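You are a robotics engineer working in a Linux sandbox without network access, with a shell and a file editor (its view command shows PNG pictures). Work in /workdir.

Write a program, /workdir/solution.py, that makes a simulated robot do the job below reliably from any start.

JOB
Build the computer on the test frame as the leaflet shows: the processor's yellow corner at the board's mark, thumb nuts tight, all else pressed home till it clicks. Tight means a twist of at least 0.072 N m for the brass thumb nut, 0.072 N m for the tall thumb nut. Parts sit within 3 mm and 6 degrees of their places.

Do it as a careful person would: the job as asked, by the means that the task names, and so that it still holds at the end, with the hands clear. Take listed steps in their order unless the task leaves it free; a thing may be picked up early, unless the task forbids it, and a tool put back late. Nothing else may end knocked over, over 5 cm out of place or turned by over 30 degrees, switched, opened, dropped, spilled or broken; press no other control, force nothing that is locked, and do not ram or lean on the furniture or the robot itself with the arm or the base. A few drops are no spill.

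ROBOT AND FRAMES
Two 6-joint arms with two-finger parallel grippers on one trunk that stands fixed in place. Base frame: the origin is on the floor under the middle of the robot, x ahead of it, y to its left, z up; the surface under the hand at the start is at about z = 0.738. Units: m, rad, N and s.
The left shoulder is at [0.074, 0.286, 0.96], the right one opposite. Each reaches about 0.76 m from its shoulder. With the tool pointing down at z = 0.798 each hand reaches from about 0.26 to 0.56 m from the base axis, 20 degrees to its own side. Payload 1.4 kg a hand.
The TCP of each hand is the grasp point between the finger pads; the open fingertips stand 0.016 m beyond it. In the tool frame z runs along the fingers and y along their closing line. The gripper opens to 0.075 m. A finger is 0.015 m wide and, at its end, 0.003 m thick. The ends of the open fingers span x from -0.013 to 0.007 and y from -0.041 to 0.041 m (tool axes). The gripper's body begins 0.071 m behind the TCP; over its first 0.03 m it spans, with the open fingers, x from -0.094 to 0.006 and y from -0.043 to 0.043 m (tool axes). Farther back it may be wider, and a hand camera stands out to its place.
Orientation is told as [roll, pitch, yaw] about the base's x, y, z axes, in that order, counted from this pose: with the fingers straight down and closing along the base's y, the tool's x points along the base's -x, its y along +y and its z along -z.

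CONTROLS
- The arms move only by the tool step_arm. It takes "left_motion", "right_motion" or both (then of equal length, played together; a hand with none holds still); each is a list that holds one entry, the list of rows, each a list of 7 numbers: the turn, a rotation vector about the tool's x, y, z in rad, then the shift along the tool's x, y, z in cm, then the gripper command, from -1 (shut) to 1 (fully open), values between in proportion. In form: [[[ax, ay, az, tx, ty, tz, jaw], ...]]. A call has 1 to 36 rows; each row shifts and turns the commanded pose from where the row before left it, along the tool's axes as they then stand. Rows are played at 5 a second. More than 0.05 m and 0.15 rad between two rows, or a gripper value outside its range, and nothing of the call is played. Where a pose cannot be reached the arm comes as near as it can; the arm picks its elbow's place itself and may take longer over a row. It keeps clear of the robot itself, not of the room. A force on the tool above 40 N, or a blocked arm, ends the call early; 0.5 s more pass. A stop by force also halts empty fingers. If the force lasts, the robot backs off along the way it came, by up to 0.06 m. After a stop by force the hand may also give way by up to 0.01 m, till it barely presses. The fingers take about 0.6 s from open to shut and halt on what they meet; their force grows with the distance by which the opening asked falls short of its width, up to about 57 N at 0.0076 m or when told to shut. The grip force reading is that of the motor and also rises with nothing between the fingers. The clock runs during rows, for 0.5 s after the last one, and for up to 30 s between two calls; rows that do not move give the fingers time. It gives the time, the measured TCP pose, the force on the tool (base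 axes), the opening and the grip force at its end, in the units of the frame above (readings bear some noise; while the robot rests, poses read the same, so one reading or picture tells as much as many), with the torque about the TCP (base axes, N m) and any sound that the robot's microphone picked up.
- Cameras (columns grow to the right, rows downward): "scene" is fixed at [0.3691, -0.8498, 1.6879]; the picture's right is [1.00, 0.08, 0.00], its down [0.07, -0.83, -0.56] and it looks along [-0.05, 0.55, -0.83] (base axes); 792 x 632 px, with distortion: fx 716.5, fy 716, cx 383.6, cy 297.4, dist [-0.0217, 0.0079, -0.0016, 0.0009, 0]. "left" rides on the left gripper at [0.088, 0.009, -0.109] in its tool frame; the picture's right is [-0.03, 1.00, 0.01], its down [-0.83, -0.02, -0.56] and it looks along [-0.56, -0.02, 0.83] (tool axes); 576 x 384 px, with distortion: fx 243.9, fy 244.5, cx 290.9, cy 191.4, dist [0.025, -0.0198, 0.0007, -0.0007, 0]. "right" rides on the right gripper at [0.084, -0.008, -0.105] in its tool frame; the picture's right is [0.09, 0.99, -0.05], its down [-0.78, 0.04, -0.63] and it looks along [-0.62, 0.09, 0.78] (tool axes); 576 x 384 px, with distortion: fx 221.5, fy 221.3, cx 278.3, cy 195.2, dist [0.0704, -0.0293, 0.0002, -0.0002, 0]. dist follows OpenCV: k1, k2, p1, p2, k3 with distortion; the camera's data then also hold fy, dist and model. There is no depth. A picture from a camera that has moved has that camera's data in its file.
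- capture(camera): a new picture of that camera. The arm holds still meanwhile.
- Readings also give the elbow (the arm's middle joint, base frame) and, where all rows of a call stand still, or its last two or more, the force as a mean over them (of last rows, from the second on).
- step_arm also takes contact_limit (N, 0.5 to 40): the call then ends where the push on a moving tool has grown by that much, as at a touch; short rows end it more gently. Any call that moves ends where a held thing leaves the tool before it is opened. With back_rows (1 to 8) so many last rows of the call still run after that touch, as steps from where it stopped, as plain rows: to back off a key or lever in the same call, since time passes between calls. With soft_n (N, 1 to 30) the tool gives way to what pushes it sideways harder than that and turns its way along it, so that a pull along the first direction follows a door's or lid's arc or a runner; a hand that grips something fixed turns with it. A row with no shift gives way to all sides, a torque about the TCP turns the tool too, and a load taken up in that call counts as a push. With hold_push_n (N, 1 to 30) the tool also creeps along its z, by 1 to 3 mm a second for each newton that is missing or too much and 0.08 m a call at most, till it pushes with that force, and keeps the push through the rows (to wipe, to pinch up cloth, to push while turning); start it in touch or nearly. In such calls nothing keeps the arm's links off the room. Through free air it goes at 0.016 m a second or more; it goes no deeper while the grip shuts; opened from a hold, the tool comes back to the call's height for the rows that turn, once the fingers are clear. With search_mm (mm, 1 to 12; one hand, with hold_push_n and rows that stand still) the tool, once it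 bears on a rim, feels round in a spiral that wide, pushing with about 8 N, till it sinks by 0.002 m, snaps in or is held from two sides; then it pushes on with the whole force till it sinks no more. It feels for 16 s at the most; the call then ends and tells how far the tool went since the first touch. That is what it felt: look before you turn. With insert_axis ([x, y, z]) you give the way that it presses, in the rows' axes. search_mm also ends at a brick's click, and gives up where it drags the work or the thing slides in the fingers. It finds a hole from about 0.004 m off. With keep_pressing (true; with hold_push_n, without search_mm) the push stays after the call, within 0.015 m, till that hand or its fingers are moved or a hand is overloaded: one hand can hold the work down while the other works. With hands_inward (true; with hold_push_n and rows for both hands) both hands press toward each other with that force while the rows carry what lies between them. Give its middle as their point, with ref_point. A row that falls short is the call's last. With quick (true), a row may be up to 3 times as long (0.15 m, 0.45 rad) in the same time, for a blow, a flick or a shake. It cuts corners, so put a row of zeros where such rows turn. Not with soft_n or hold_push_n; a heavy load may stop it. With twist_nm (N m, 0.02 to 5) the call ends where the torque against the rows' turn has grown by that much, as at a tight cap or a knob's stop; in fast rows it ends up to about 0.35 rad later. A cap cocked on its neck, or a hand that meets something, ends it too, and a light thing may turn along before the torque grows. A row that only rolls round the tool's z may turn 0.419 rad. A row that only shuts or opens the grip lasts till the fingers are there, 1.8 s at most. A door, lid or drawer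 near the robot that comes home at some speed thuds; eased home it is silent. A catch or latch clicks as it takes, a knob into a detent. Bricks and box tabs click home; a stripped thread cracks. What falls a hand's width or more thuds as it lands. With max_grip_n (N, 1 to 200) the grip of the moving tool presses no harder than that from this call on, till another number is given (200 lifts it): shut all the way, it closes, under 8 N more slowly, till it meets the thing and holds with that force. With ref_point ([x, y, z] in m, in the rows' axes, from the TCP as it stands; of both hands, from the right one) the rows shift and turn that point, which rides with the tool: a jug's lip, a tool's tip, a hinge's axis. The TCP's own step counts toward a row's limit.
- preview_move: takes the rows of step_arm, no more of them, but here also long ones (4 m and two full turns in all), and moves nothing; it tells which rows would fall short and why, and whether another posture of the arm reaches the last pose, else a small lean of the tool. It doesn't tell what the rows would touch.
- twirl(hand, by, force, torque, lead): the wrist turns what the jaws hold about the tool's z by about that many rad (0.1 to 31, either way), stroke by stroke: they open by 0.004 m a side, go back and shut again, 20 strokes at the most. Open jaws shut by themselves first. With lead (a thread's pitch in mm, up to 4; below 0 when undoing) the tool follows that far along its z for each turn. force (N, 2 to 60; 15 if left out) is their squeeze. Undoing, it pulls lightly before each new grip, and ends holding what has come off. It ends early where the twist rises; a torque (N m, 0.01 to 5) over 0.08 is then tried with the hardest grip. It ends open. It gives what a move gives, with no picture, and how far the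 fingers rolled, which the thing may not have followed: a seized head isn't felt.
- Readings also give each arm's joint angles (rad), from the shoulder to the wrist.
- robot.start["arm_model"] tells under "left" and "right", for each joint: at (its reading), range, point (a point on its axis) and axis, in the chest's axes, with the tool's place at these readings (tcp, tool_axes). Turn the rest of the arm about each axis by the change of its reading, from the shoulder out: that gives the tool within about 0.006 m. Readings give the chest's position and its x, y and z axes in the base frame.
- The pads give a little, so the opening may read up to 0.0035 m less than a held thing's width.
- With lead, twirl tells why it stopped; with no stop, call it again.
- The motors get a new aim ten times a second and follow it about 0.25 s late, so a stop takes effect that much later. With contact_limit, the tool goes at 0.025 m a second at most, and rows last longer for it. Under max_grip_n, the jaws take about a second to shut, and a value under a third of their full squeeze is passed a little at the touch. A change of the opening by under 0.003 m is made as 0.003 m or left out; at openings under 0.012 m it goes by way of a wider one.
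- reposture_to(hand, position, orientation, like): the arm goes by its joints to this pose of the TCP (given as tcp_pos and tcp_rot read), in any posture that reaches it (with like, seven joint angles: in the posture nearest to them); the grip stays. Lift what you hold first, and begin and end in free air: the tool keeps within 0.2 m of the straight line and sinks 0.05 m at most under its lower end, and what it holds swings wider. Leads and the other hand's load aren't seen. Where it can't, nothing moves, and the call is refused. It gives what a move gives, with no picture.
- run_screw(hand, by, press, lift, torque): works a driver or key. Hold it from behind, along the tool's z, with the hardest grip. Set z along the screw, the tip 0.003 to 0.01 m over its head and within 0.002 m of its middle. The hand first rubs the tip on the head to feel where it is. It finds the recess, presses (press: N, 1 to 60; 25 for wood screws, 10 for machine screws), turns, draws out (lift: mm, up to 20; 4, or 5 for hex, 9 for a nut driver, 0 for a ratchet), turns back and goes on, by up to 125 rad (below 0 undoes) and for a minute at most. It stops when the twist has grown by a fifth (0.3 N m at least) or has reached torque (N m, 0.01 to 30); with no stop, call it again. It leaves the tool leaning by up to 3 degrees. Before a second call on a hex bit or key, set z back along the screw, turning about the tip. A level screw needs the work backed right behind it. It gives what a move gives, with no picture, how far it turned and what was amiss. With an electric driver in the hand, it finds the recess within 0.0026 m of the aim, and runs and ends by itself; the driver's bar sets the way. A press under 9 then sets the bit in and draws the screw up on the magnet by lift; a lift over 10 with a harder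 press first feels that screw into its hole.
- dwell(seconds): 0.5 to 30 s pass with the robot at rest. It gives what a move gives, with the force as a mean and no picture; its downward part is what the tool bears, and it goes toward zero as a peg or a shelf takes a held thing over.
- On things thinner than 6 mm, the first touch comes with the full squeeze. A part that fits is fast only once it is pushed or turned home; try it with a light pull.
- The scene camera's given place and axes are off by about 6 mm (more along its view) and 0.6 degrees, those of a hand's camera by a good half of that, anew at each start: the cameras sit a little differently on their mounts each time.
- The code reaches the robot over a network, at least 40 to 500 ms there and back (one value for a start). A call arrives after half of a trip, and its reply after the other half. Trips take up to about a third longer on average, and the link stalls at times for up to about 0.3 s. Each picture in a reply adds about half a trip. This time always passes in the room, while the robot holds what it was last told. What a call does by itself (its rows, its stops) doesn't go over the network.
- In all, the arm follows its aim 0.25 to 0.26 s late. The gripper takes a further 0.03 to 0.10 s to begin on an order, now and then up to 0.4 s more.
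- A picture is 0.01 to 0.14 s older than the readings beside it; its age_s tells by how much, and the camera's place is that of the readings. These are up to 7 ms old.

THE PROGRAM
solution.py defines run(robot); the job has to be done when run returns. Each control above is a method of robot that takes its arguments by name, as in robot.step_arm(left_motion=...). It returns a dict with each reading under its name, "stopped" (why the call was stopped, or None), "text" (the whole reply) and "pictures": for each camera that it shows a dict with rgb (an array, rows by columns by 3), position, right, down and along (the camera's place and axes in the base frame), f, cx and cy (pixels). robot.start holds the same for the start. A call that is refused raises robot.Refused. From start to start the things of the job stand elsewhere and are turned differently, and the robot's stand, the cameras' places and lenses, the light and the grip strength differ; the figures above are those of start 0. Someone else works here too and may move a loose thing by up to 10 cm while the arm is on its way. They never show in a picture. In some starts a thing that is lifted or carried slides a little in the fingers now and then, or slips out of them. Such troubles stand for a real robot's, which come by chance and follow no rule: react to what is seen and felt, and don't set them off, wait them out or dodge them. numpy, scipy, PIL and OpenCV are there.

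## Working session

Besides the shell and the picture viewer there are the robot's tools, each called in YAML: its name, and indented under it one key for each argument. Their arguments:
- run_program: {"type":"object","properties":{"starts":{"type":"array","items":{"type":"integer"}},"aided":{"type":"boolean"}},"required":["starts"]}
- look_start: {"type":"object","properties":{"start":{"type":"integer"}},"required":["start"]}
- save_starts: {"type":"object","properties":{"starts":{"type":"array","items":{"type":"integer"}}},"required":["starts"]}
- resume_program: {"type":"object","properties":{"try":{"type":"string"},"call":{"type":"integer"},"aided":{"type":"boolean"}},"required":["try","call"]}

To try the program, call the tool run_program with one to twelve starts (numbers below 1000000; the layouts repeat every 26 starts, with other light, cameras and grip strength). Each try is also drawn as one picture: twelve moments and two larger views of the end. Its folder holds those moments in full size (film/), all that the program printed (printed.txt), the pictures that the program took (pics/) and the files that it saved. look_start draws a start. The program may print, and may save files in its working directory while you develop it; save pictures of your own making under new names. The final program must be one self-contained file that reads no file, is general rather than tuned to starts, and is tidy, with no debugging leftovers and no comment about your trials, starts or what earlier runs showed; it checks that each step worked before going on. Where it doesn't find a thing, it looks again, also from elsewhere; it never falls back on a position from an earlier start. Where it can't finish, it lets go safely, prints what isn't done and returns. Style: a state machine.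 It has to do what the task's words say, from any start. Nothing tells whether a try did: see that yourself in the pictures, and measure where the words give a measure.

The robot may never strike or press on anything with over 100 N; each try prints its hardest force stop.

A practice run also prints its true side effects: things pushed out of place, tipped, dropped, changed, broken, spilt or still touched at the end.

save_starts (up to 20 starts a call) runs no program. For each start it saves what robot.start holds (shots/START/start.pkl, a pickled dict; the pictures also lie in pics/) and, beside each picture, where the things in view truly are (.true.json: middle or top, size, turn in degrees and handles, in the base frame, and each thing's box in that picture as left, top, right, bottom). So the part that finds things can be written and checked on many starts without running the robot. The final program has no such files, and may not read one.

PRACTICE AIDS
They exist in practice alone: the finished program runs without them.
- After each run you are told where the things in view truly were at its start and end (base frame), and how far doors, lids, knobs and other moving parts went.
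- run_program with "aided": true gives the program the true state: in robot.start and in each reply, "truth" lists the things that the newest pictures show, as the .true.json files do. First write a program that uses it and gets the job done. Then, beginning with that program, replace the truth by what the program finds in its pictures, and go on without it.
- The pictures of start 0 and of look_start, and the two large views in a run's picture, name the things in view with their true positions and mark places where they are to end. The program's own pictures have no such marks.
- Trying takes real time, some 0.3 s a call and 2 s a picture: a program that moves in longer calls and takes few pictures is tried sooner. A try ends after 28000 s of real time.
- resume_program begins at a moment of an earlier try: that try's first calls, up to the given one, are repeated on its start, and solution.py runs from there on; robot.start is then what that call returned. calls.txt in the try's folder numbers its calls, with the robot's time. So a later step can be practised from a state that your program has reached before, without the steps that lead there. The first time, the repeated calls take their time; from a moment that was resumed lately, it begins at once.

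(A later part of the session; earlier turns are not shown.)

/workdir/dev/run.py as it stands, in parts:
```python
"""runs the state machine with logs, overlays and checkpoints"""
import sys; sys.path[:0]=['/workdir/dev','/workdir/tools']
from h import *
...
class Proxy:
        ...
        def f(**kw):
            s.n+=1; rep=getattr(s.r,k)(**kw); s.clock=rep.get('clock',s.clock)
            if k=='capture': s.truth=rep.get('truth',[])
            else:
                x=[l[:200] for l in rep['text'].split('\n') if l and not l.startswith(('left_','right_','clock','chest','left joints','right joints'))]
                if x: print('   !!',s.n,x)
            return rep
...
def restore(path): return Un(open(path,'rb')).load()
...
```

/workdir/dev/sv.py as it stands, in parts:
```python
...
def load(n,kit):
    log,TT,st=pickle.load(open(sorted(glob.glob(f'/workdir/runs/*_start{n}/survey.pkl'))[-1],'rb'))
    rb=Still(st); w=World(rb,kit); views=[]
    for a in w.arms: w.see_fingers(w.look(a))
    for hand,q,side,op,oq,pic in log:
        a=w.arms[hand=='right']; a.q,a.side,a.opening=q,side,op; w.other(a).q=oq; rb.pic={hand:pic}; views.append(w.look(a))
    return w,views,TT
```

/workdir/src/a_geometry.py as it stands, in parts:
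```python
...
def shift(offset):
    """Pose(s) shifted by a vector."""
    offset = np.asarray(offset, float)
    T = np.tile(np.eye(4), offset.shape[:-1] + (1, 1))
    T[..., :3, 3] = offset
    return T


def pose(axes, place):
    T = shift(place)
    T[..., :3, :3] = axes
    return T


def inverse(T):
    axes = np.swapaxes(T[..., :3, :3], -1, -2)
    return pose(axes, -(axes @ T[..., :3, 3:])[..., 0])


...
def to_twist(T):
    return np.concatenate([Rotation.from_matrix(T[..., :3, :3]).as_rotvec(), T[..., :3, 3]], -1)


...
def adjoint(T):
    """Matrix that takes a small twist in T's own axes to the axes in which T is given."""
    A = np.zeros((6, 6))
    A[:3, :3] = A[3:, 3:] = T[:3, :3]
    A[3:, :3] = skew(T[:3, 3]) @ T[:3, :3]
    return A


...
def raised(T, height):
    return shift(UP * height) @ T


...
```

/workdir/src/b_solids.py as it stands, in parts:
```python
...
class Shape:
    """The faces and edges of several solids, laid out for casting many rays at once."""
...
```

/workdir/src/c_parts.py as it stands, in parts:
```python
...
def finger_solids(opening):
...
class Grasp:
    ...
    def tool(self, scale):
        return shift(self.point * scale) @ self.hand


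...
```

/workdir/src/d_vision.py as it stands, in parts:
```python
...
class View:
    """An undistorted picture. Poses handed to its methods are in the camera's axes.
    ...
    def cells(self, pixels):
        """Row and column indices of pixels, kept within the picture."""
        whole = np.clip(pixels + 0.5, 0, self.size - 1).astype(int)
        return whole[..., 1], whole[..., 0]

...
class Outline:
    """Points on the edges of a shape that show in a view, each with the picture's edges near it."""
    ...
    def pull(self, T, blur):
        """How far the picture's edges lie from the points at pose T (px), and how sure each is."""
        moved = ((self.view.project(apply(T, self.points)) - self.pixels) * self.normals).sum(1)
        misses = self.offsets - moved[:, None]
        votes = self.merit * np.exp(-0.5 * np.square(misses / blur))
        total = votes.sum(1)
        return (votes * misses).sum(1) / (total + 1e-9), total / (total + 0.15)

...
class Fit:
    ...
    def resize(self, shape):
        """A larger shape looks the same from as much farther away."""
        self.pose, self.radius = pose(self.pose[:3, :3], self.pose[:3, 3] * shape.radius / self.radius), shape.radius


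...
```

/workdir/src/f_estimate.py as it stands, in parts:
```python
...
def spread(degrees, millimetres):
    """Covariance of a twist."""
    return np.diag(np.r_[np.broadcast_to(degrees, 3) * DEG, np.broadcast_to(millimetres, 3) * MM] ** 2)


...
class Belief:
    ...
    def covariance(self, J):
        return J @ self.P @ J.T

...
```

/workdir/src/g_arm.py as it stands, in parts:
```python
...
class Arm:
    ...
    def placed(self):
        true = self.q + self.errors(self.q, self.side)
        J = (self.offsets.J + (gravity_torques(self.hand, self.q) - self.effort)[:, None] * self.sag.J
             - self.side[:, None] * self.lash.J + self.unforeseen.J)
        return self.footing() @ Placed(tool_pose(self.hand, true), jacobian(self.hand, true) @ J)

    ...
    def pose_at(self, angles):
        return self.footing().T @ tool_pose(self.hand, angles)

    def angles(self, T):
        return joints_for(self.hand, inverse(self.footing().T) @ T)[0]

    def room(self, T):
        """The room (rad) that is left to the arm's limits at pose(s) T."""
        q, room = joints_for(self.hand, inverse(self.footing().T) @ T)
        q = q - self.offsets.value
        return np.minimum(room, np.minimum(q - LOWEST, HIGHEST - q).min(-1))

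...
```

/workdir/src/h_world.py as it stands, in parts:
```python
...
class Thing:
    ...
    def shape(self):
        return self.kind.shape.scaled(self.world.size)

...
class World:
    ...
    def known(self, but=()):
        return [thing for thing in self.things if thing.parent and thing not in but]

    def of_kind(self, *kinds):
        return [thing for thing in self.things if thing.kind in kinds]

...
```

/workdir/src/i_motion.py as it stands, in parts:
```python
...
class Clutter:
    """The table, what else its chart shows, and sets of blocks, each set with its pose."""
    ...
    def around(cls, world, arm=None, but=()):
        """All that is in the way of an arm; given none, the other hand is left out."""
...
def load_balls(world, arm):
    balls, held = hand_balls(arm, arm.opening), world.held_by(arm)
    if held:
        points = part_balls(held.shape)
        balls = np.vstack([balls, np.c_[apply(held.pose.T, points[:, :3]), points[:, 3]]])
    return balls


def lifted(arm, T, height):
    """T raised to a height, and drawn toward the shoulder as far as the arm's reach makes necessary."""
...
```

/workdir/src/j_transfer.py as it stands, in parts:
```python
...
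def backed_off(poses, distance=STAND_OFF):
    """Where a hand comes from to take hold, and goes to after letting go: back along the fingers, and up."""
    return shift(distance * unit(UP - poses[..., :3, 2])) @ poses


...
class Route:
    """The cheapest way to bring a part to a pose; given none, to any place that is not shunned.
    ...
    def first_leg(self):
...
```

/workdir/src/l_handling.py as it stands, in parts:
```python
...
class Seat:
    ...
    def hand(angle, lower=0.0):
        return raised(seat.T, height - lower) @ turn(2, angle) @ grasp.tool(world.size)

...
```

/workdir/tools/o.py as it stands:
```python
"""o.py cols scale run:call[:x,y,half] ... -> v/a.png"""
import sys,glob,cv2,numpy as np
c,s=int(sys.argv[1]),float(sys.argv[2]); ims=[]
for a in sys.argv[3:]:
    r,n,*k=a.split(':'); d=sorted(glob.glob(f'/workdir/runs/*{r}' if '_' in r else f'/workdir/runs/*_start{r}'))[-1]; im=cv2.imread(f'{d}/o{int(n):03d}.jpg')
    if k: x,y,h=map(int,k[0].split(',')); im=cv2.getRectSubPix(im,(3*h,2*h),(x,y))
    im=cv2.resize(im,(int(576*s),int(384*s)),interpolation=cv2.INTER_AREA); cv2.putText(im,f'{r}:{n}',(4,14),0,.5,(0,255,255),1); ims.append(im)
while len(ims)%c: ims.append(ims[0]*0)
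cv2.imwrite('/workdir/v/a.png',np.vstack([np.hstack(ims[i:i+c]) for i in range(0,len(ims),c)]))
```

```bash
cd /workdir && cat runs/031_start11/pics/001_left.json; cat > dev/pic.py <<'E'
import sys; sys.path[:0]=['/workdir/dev','/workdir/tools']
import json,glob
import run as R
from run import *
def rundir(r): return sorted(glob.glob(f'/workdir/runs/*{r}' if '_' in str(r) else f'/workdir/runs/*_start{r}'))[-1]
def pic(r,call):
    d=rundir(r); caps=[int(l.split()[0]) for l in open(d+'/calls.txt') if 'capture' in l]; k=caps.index(call)+1
    fs=sorted(glob.glob(f'{d}/pics/[0-9][0-9][0-9]_*.png')); fs=[f for f in fs if '/000_' not in f]; f=fs[k-1-(len(caps)-len(fs))]
    p=json.load(open(f[:-4]+'.json')); p['rgb']=cv2.imread(f)[:,:,::-1]; p['hand']=f[:-4].split('_')[-1]; return p
def ck(r,n): return restore(f'{rundir(r)}/ck{n}.pkl')[0]
def opening(r,call,hand):
    o=None
    for l in open(rundir(r)+'/moves.txt'):
        w=l.split()
        if int(w[0])<call and w[1]==hand[0]: o=float(w[w.index('op')+1])*MM
    return o
E
cat > /tmp/a.py <<'E'
import sys; sys.path[:0]=['/workdir/dev']
from pic import *
for r,c,calls in ((11,86,(89,92,94,122,101)),(6,138,(140,142,145,183,188)),(16,113,(115,118,220,222,276))):
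    b=ck(r,c); w=b.world; print(r,'scale',w.size)
    for call in calls:
        p=pic(r,call); a=w.arms[p['hand']=='right']; v=View(p,a.tint,a.wood); op=opening(r,call,p['hand'])
        T=inverse(a.mount.T); f=Fit(v,Shape(finger_solids(op)),T,spread(1,4),reaches=(12,6,3,2))
        tip=shift((0.001,0,.016)); d=to_twist(inverse(T@tip)@f.pose@tip); A=adjoint(inverse(tip)); C=A@np.linalg.inv(f.information+np.linalg.inv(spread(1,4)))@A.T
        print(call,p['hand'],'op %.1f'%(op*1e3),'q%.2f'%f.quality,(d*1e3).round(1),(np.sqrt(np.diag(C))*1e3).round(1))
    print('  mount sd',(np.sqrt(np.diag(w.belief.covariance((a.mount.placed().inverse()@tip).J)))*1e3).round(2))
E
python /tmp/a.py
```

```text
{"position": [0.1891, 0.0409, 1.0637], "right": [0.0792, 0.9937, -0.0786], "down": [0.7729, -0.0115, 0.6344], "along": [0.6295, -0.111, -0.769], "f": 227.3, "cx": 279.5, "cy": 192.5, "fy": 227.6, "dist": [0.0542, -0.0117, 0.0013, -0.0001, 0], "model": "radial", "age_s": 0.106}11 scale 0.9714691735246188
89 right op 48.2 q0.46 [  2.5 -14.2   7.5  -1.   -0.2  -3.1] [1.4 1.6 1.7 0.1 0.  0.1]
92 right op 48.2 q0.50 [-0.6  1.9  4.5 -0.8 -0.2 -2.3] [1.3 1.6 1.7 0.1 0.  0.1]
94 right op 48.2 q0.50 [-3.2  1.8  2.1 -0.8 -0.1 -2.4] [1.3 1.5 1.7 0.1 0.  0.1]
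122 right op 48.0 q0.47 [-2.  -2.4  2.2 -1.1 -0.1 -2. ] [1.4 1.7 1.8 0.1 0.  0.1]
101 right op 0.0 q0.29 [-10.3 -22.2 -43.4  -5.7   0.8  -1.2] [2.  2.  1.6 0.3 0.1 0.2]
  mount sd [1.38 1.62 6.68 0.39 0.44 0.81]
6 scale 0.9396791658542504
140 right op 47.0 q0.46 [ -6.    3.3 -11.1  -0.   -0.4  -2.5] [1.7 2.2 2.1 0.1 0.1 0.1]
142 right op 47.0 q0.49 [ -6.2   5.1 -11.1   0.1  -0.4  -2.7] [1.6 2.  2.1 0.1 0.1 0.1]
145 right op 47.0 q0.51 [-4.6  4.5 -9.4  0.1 -0.4 -2.6] [1.6 2.1 2.  0.1 0.1 0.1]
183 right op 65.0 q0.43 [-2.1 -1.5 -2.  -0.4 -0.2 -2.2] [1.7 2.  2.4 0.1 0.1 0.1]
188 right op 65.0 q0.47 [-2.3 -0.9 -2.8 -0.3 -0.3 -2.3] [1.7 1.9 2.3 0.1 0.1 0.1]
  mount sd [1.49 1.75 6.68 0.43 0.45 1.45]
16 scale 0.9275301505785168
115 right op 46.3 q0.39 [  6.7 -22.4   5.5  -0.2   1.1  -4.2] [1.9 2.1 2.3 0.1 0.1 0.1]
118 right op 46.3 q0.41 [  4.5 -25.5   1.8  -0.4   1.1  -4.2] [1.8 2.  2.2 0.1 0.1 0.1]
220 right op 64.7 q0.51 [-2.6 -1.3 -8.9  0.1  1.2 -2.8] [1.9 1.9 2.3 0.1 0.1 0.1]
222 right op 64.7 q0.54 [-2.6 -7.3 -8.3 -0.1  1.2 -2.8] [1.9 1.9 2.3 0.1 0.1 0.1]
276 right op 65.3 q0.56 [-0.9 -2.3 -8.2 -0.   1.1 -2.6] [1.9 1.9 2.3 0.1 0.1 0.1]
  mount sd [1.73 2.03 6.7  0.47 0.45 1.42]
```

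```bash
cd /workdir && cat > /tmp/a.py <<'E'
import sys; sys.path[:0]=['/workdir/dev']
from pic import *
ims=[]
for r,c,call in ((11,86,92),(16,113,276)):
    b=ck(r,c); w=b.world
    p=pic(r,call); a=w.arms[p['hand']=='right']; v=View(p,a.tint,a.wood); op=opening(r,call,p['hand'])
    T=inverse(a.mount.T); S=Shape(finger_solids(op)); f=Fit(v,S,T,spread(1,4),reaches=(12,6,3,2))
    K=3; im=cv2.resize(v.rgb[:,:,::-1].clip(0,255),None,fx=K,fy=K,interpolation=cv2.INTER_CUBIC); im=(255*(im.clip(0,255)/255)**.6).astype(np.uint8)
    o=Outline(v,S,f.pose,[],2,900)
    for u,k in zip(o.pixels,o.pull(f.pose,.8)[1]): cv2.circle(im,tuple(((u*K+(K-1)/2)*16).astype(int)),10,(255,255,0) if k>.4 else (255,0,255),-1,cv2.LINE_AA,4)
    ims.append(im[170*K:,50*K:520*K])
cv2.imwrite('v/a.png',np.vstack(ims))
E
python /tmp/a.py
```

```text
(no output)
```

View /workdir/v/a.png

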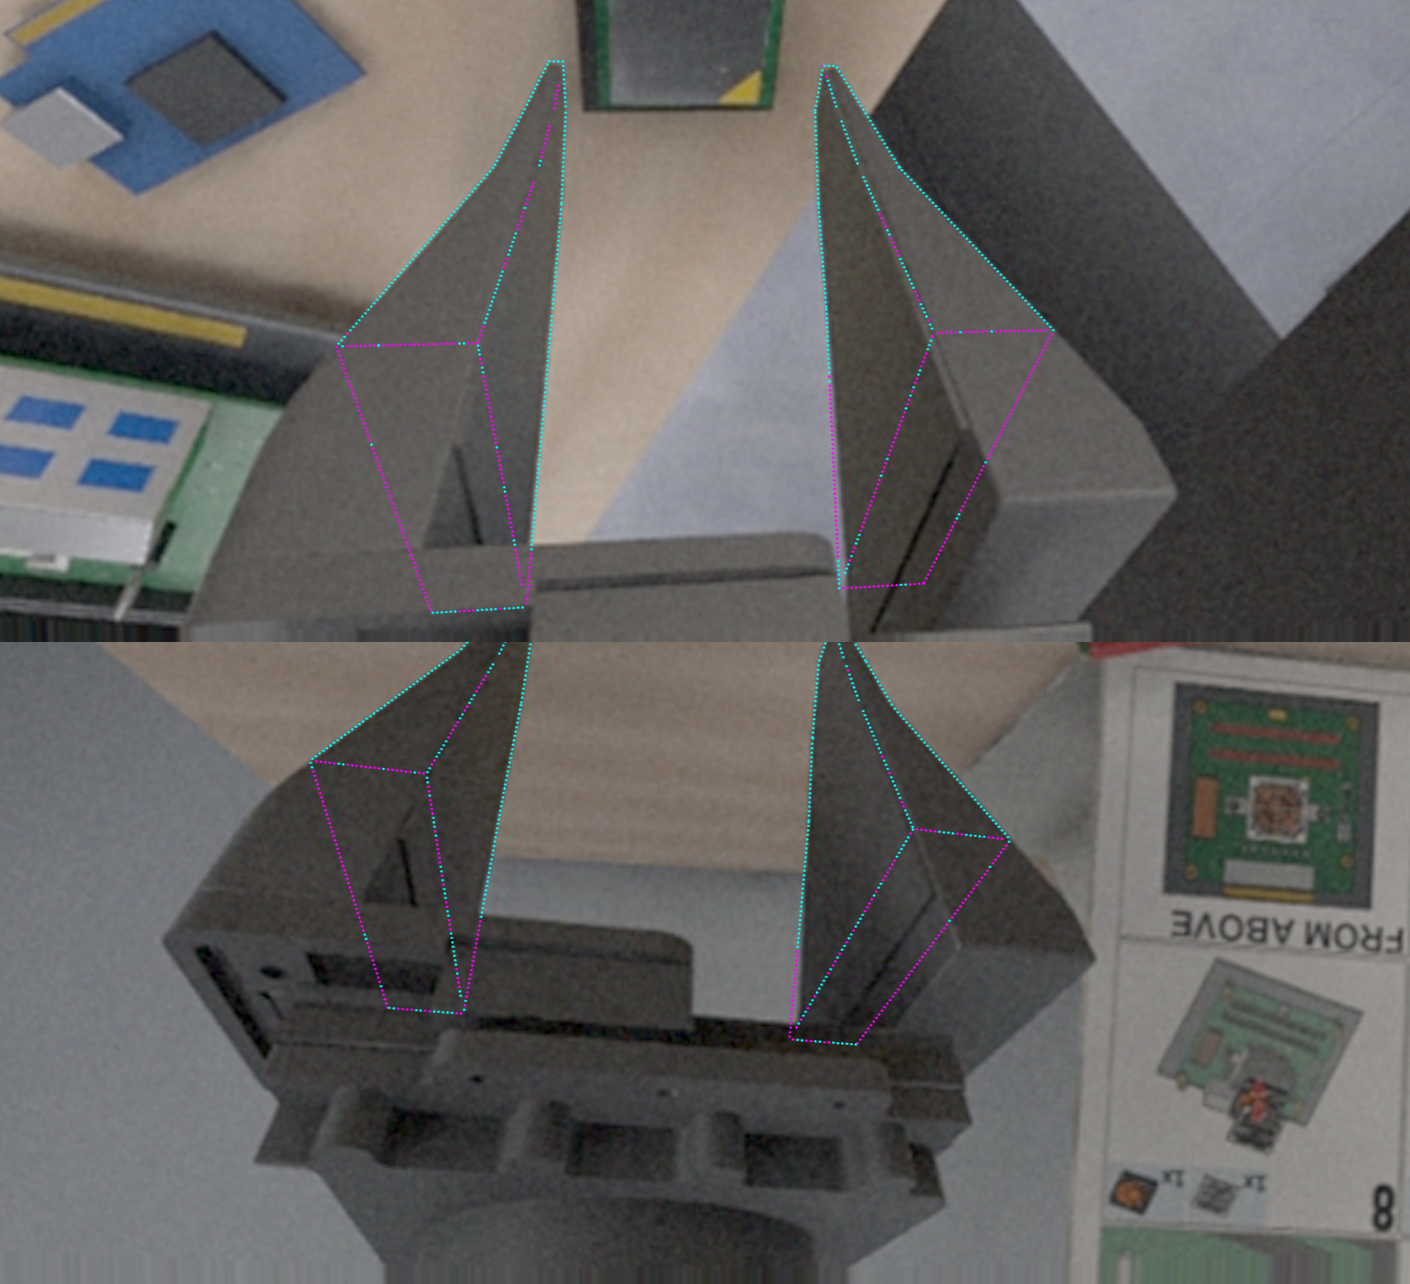

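```bash
cd /workdir && for d in runs/030_*; do echo $d; grep -v '^$' $d/printed.txt | cut -c1-160| head -24; done; ls runs/030_start*/ | head -20
```

```text
runs/030_start15
@2 t0 real1 SURVEY  
   scale 0.991 missing []
     #54 l test  q71 s46
     #59 l test  q67 s14
     #62 l test  q71 s8
     #67 l test  q67 s3
     #70 l test  q66 s4
     #75 l test  q65 s5
     #78 l test  q76 s6
     #83 l test  q75 s6
     #86 l test  q77 s5
     #91 l test  q75 s5
     #94 l test  q78 s5
     #99 l test  q81 s12
touch left l0 r0: -1.6/-0.7 l0 r0: -1.6/-0.6 l35 r0: 2.5/0.0 xup-0.6 l35 r90: 1.6/-0.1 xup-0.0 l35 r-90: 2.1/0.4 xup0.0 l-25 r90: 3.5/2.1 xup0.4 sd [0.8 0.5 0.7
     #103 r test  q79 s2
     #108 r test  q81 s17
     #111 r test  q81 s6
     #116 r test  q82 s2
     #119 r test  q80 s1
     #124 r test  q76 s8
     #127 r test  q80 s7
     #132 r test  q79 s9
     #135 r test  q74 s33
runs/030_start16
@2 t0 real1 SURVEY  
Traceback (most recent call last):
  File "/workdir/dev/run.py", line 69, in drive
    was=state; state=b.step(state)
                     ~~~~~~^^^^^^^
  File "/workdir/src/m_machine.py", line 67, in step
    return getattr(self, state.value)()
           ~~~~~~~~~~~~~~~~~~~~~~~~~~^^
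  File "/workdir/src/m_machine.py", line 81, in survey
    world.chart = Chart(world, views)
                  ~~~~~^^^^^^^^^^^^^^
  File "/workdir/src/k_finding.py", line 121, in __init__
    largest = np.argwhere(pieces == 1 + sizes[1:, cv2.CC_STAT_AREA].argmax())
                                        ~~~~~~~~~~~~~~~~~~~~~~~~~~~~~~~~~~^^
ValueError: attempt to get argmax of an empty sequence
END @44 t79 real58 
runs/030_start6
@2 t0 real2 SURVEY  
   scale 0.941 missing []
     #53 l test  q72 s6
     #58 l test  q70 s11
     #61 l test  q71 s4
     #66 l test  q70 s3
     #70 l test  q70 s4
     #75 l test  q63 s9
     #78 l test  q71 s6
     #83 l test  q70 s5
     #86 l test  q74 s3
     #91 l test  q74 s10
     #94 l test  q75 s9
     #99 l test  q76 s6
touch left l0 r0: -3.7/-2.7 l0 r0: -3.5/-2.5 l35 r0: 2.8/0.3 xup-0.6 l35 r90: 2.7/0.7 xup-0.0 l35 r-90: 2.4/0.4 xup-0.0 l-25 r90: 3.3/2.0 xup0.4 sd [0.9 0.4 0.6
     #103 r test  q78 s6
     #108 r test  q71 s8
     #111 r test  q79 s9
     #116 r test  q74 s5
     #119 r test  q75 s3
     #124 r test  q70 s12
     #127 r test  q81 s7
     #132 r test  q79 s5
     #135 r test  q74 s14
runs/030_start15/:
calls.txt
ck.txt
ck2.pkl
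ck51.pkl
film
film.png
moves.txt
o054.jpg
o059.jpg
o062.jpg
o067.jpg
o070.jpg
o075.jpg
o078.jpg
o083.jpg
o086.jpg
o091.jpg
o094.jpg
o099.jpg
```

```bash
cd /workdir && python tools/o.py 2 1.2 16:222:580,380,200 16:249:580,380,200 16:274:580,380,200 16:302 16:347:580,380,200 16:373:580,380,200
```

```text
(no output)
```

View /workdir/v/a.png

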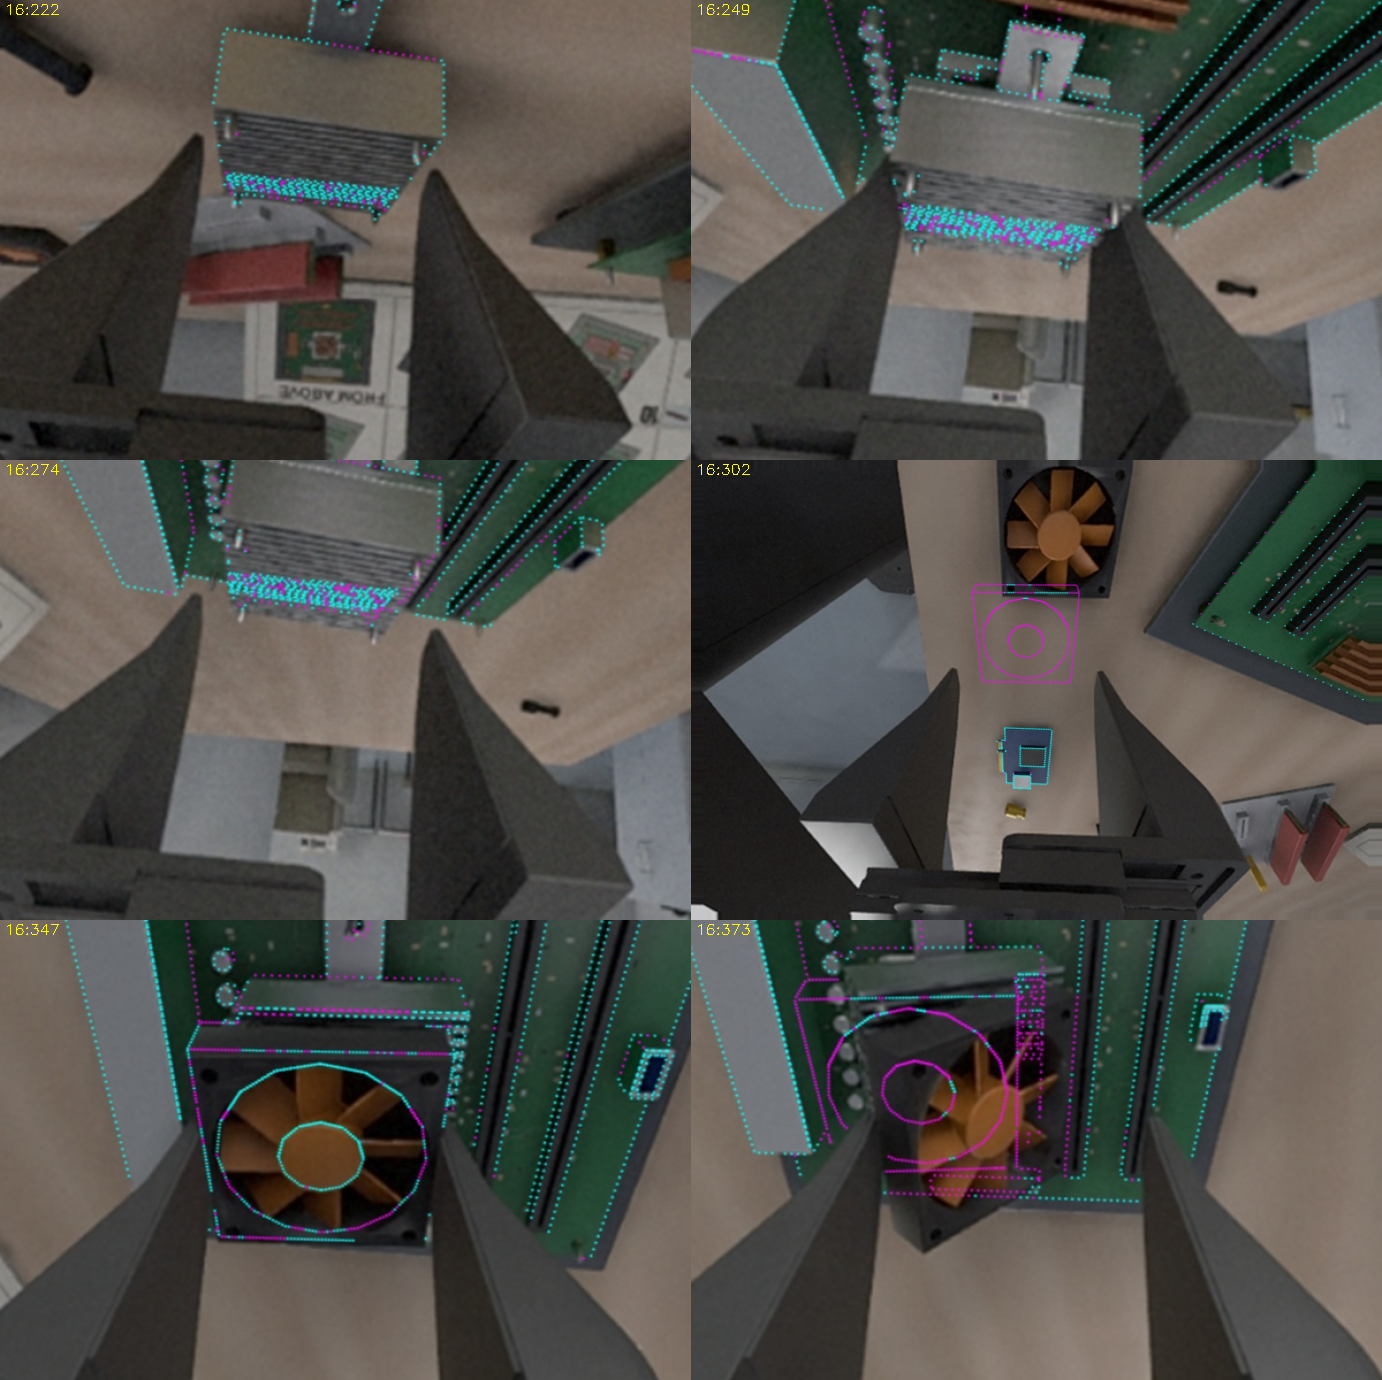

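```bash
cd /workdir && cat > tools/raw.py <<'E'
"""raw.py cols scale run:call[:x,y,half] ... (x,y,half in overlay pixels) -> v/a.png"""
import sys; sys.path[:0]=['/workdir/dev']
from pic import *
c,s=int(sys.argv[1]),float(sys.argv[2]); ims=[]
for a in sys.argv[3:]:
    r,n,*k=a.split(':'); im=cv2.resize(View(pic(r,int(n)),1,None).rgb[:,:,::-1].clip(0,255),None,fx=2,fy=2,interpolation=cv2.INTER_CUBIC); im=(255*(im.clip(0,255)/255)**.75).astype(np.uint8)
    if k: x,y,h=map(int,k[0].split(',')); im=cv2.getRectSubPix(im,(3*h,2*h),(x,y))
    im=cv2.resize(im,(int(576*s),int(384*s)),interpolation=cv2.INTER_AREA if im.shape[1]>576*s else cv2.INTER_CUBIC); cv2.putText(im,f'{r}:{n}',(4,14),0,.5,(0,255,255),1); ims.append(im)
while len(ims)%c: ims.append(ims[0]*0)
cv2.imwrite('/workdir/v/a.png',np.vstack([np.hstack(ims[i:i+c]) for i in range(0,len(ims),c)]))
E
python tools/raw.py 2 1.1 16:222:580,300,150 16:238:580,340,150 16:323:580,380,200 16:230:580,340,200
```

```text
(no output)
```

View /workdir/v/a.png

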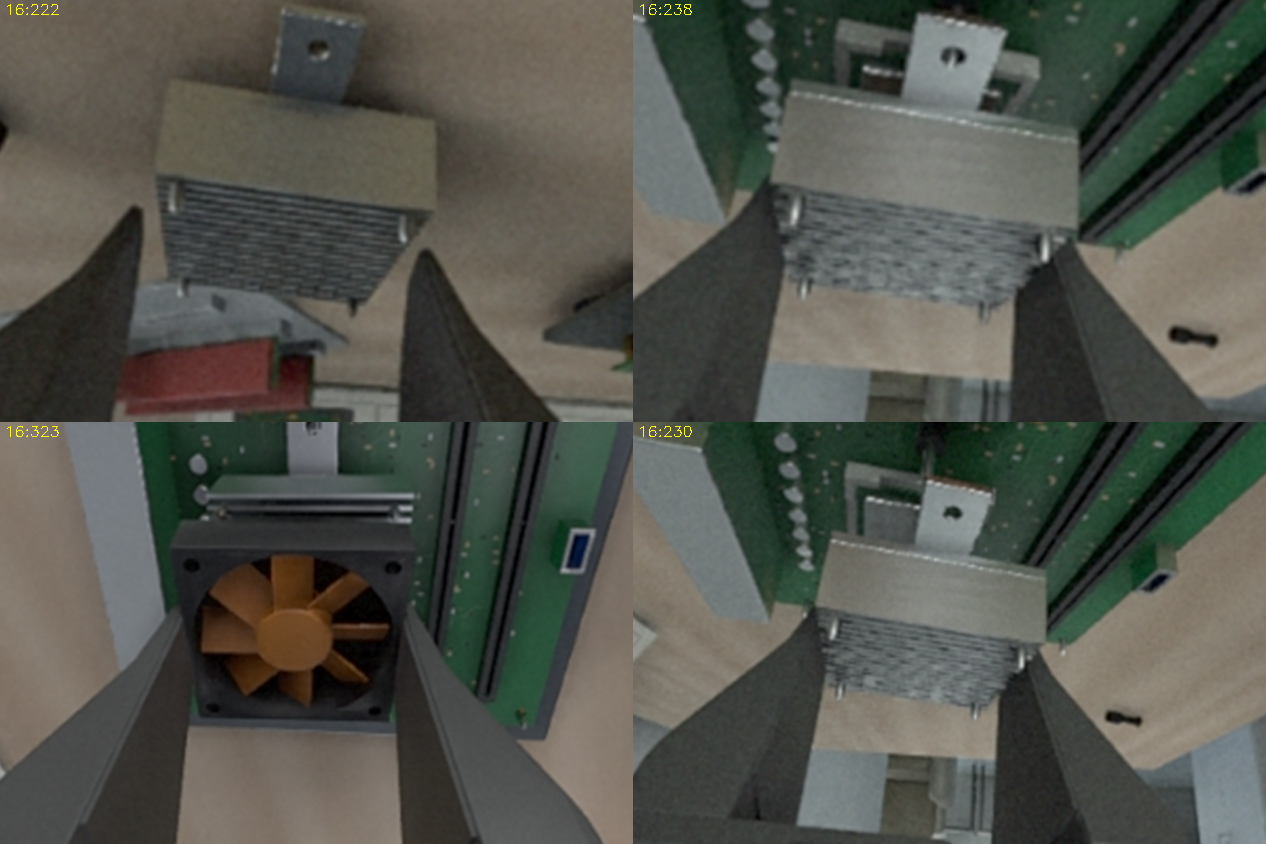

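```bash
cd /workdir && cat > /tmp/a.py <<'E'
import sys; sys.path[:0]=['/workdir/dev']
from pic import *
b=ck(6,224); w=b.world; a=w.arms[1]; print(a.q,a.offsets.value,a.room(a.T),a.T[:3,3])
for h in (.1,.14,.19,.25,.32): print(h,(lifted(a,a.T,w.level+h)-a.T)[:3,3], a.angles(raised(a.T,w.level+h-a.T[2,3])))
c=Clutter.around(w,a); print(c.gap(a.T,load_balls(w,a))); c.chart=None; print(c.gap(a.T,load_balls(w,a)))
im=np.dstack([(w.chart.to_edge>0)*120,(w.chart.to_edge>0)*120,(w.chart.to_strange<=0)*255]).astype(np.uint8)[::-1,::-1].copy()
for t in w.known(): i,j=w.chart.cells(t.middle); im[159-i,219-j]=255
cv2.imwrite('v/a.png',cv2.resize(im,None,fx=3,fy=3,interpolation=0))
E
python /tmp/a.py
```

```text
[ 0.7026  0.9772 -0.5845 -0.8677 -0.0388 -0.0466] [-0.0163  0.0015 -0.0006  0.0339  0.0432  0.0095] 0.5966502020928015 [0.4847 0.049  0.8303]
0.1 [0.     0.     0.0225] [ 0.6871  0.976  -0.6443 -0.7535  0.0045 -0.0371]
0.14 [0.     0.     0.0625] [ 0.6863  0.9748 -0.8008 -0.5958  0.0048 -0.0364]
0.19 [-0.0155 -0.0127  0.1125] [ 0.6853  1.1424 -1.3306 -0.2337  0.0053 -0.0355]
0.25 [-0.0309 -0.0254  0.1725] [ 0.6841  1.0426 -1.3306 -0.1338  0.0057 -0.0344]
0.32 [-0.0309 -0.0254  0.1455] [ 0.6827  0.9394 -1.3306 -0.0307  0.0063 -0.0331]
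0.016041734813766122
0.016041734813766122
```

```bash
cd /workdir && cat > /tmp/a.py <<'E'
import sys; sys.path[:0]=['/workdir/dev']
from pic import *
b=ck(6,224); w=b.world; a=w.arms[1]; t=w.of_kind(SINK)[0]
leg=Route(w,t,b.seats[7].T).first_leg(); goal=backed_off(t.T@leg.turned@leg.grasp.tool(w.size),.045); print(goal[:3,3],w.arms[0].T[:3,3],a.angles(goal))
c=Clutter.around(w,a); balls=load_balls(w,a)
for h in (.1,.14,.19,.25,.32):
    up,over=lifted(a,a.T,w.level+h),lifted(a,goal,w.level+h); ac=a.pose_at(np.linspace(a.angles(up),a.angles(over),24)); print(over[:3,3],(c.gap(ac,balls)*1e3).round())
im=np.dstack([(w.chart.to_edge>0)*120,(w.chart.to_edge>0)*120,(w.chart.to_strange<=0)*255]).astype(np.uint8)[::-1,::-1].copy()
for t in w.known(): i,j=w.chart.cells(t.middle); im[159-i,219-j]=255
for T in ac: i,j=w.chart.cells(T[:3,3]); im[159-i,219-j]=(0,255,0)
cv2.imwrite('v/a.png',np.hstack([cv2.resize(im,None,fx=3,fy=3,interpolation=0),cv2.resize(cv2.imread('runs/031_start6/pics/000_scene.png'),(601,480))]))
E
python /tmp/a.py
```

```text
[ 0.6559 -0.3208  0.8161] [0.1792 0.4878 0.9931] [-0.0813  0.9949 -0.425  -1.2299  0.2369  0.26  ]
[ 0.6559 -0.3208  0.8527] [ 30.  30.  30.  30.  30.  30.  30.  20.   2. -10. -13. -20. -20. -20. -23. -25. -35. -35. -25. -20. -20.  -6.   7.  22.]
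[ 0.6559 -0.3208  0.8927] [ 30.  30.  30.  30.  30.  30.  30.  20.   2. -10. -13. -20. -20. -20. -23. -25. -35. -35. -25. -20. -20.  -6.   7.  22.]
[ 0.6559 -0.3208  0.9427] [ 30.  30.  30.  30.  30.  30.  30.  24.  12.   9.  -6. -20. -20. -20. -20. -20. -35. -31. -23. -20. -20.  -6.   7.  22.]
[ 0.6359 -0.3201  1.0027] [ 30.  30.  30.  30.  30.  30.  30.  30.  30.  16.  12.  -3. -20. -20. -20. -20. -20. -20. -20. -20. -20.  -0.   9.  29.]
[ 0.5859 -0.3184  1.0727] [ 30.  30.  30.  30.  30.  30.  30.  30.  30.  30.  20.  12.  -0.  -6. -10. -20. -20.  -0.  -6. -10.  -6.  12.  23.  30.]
```

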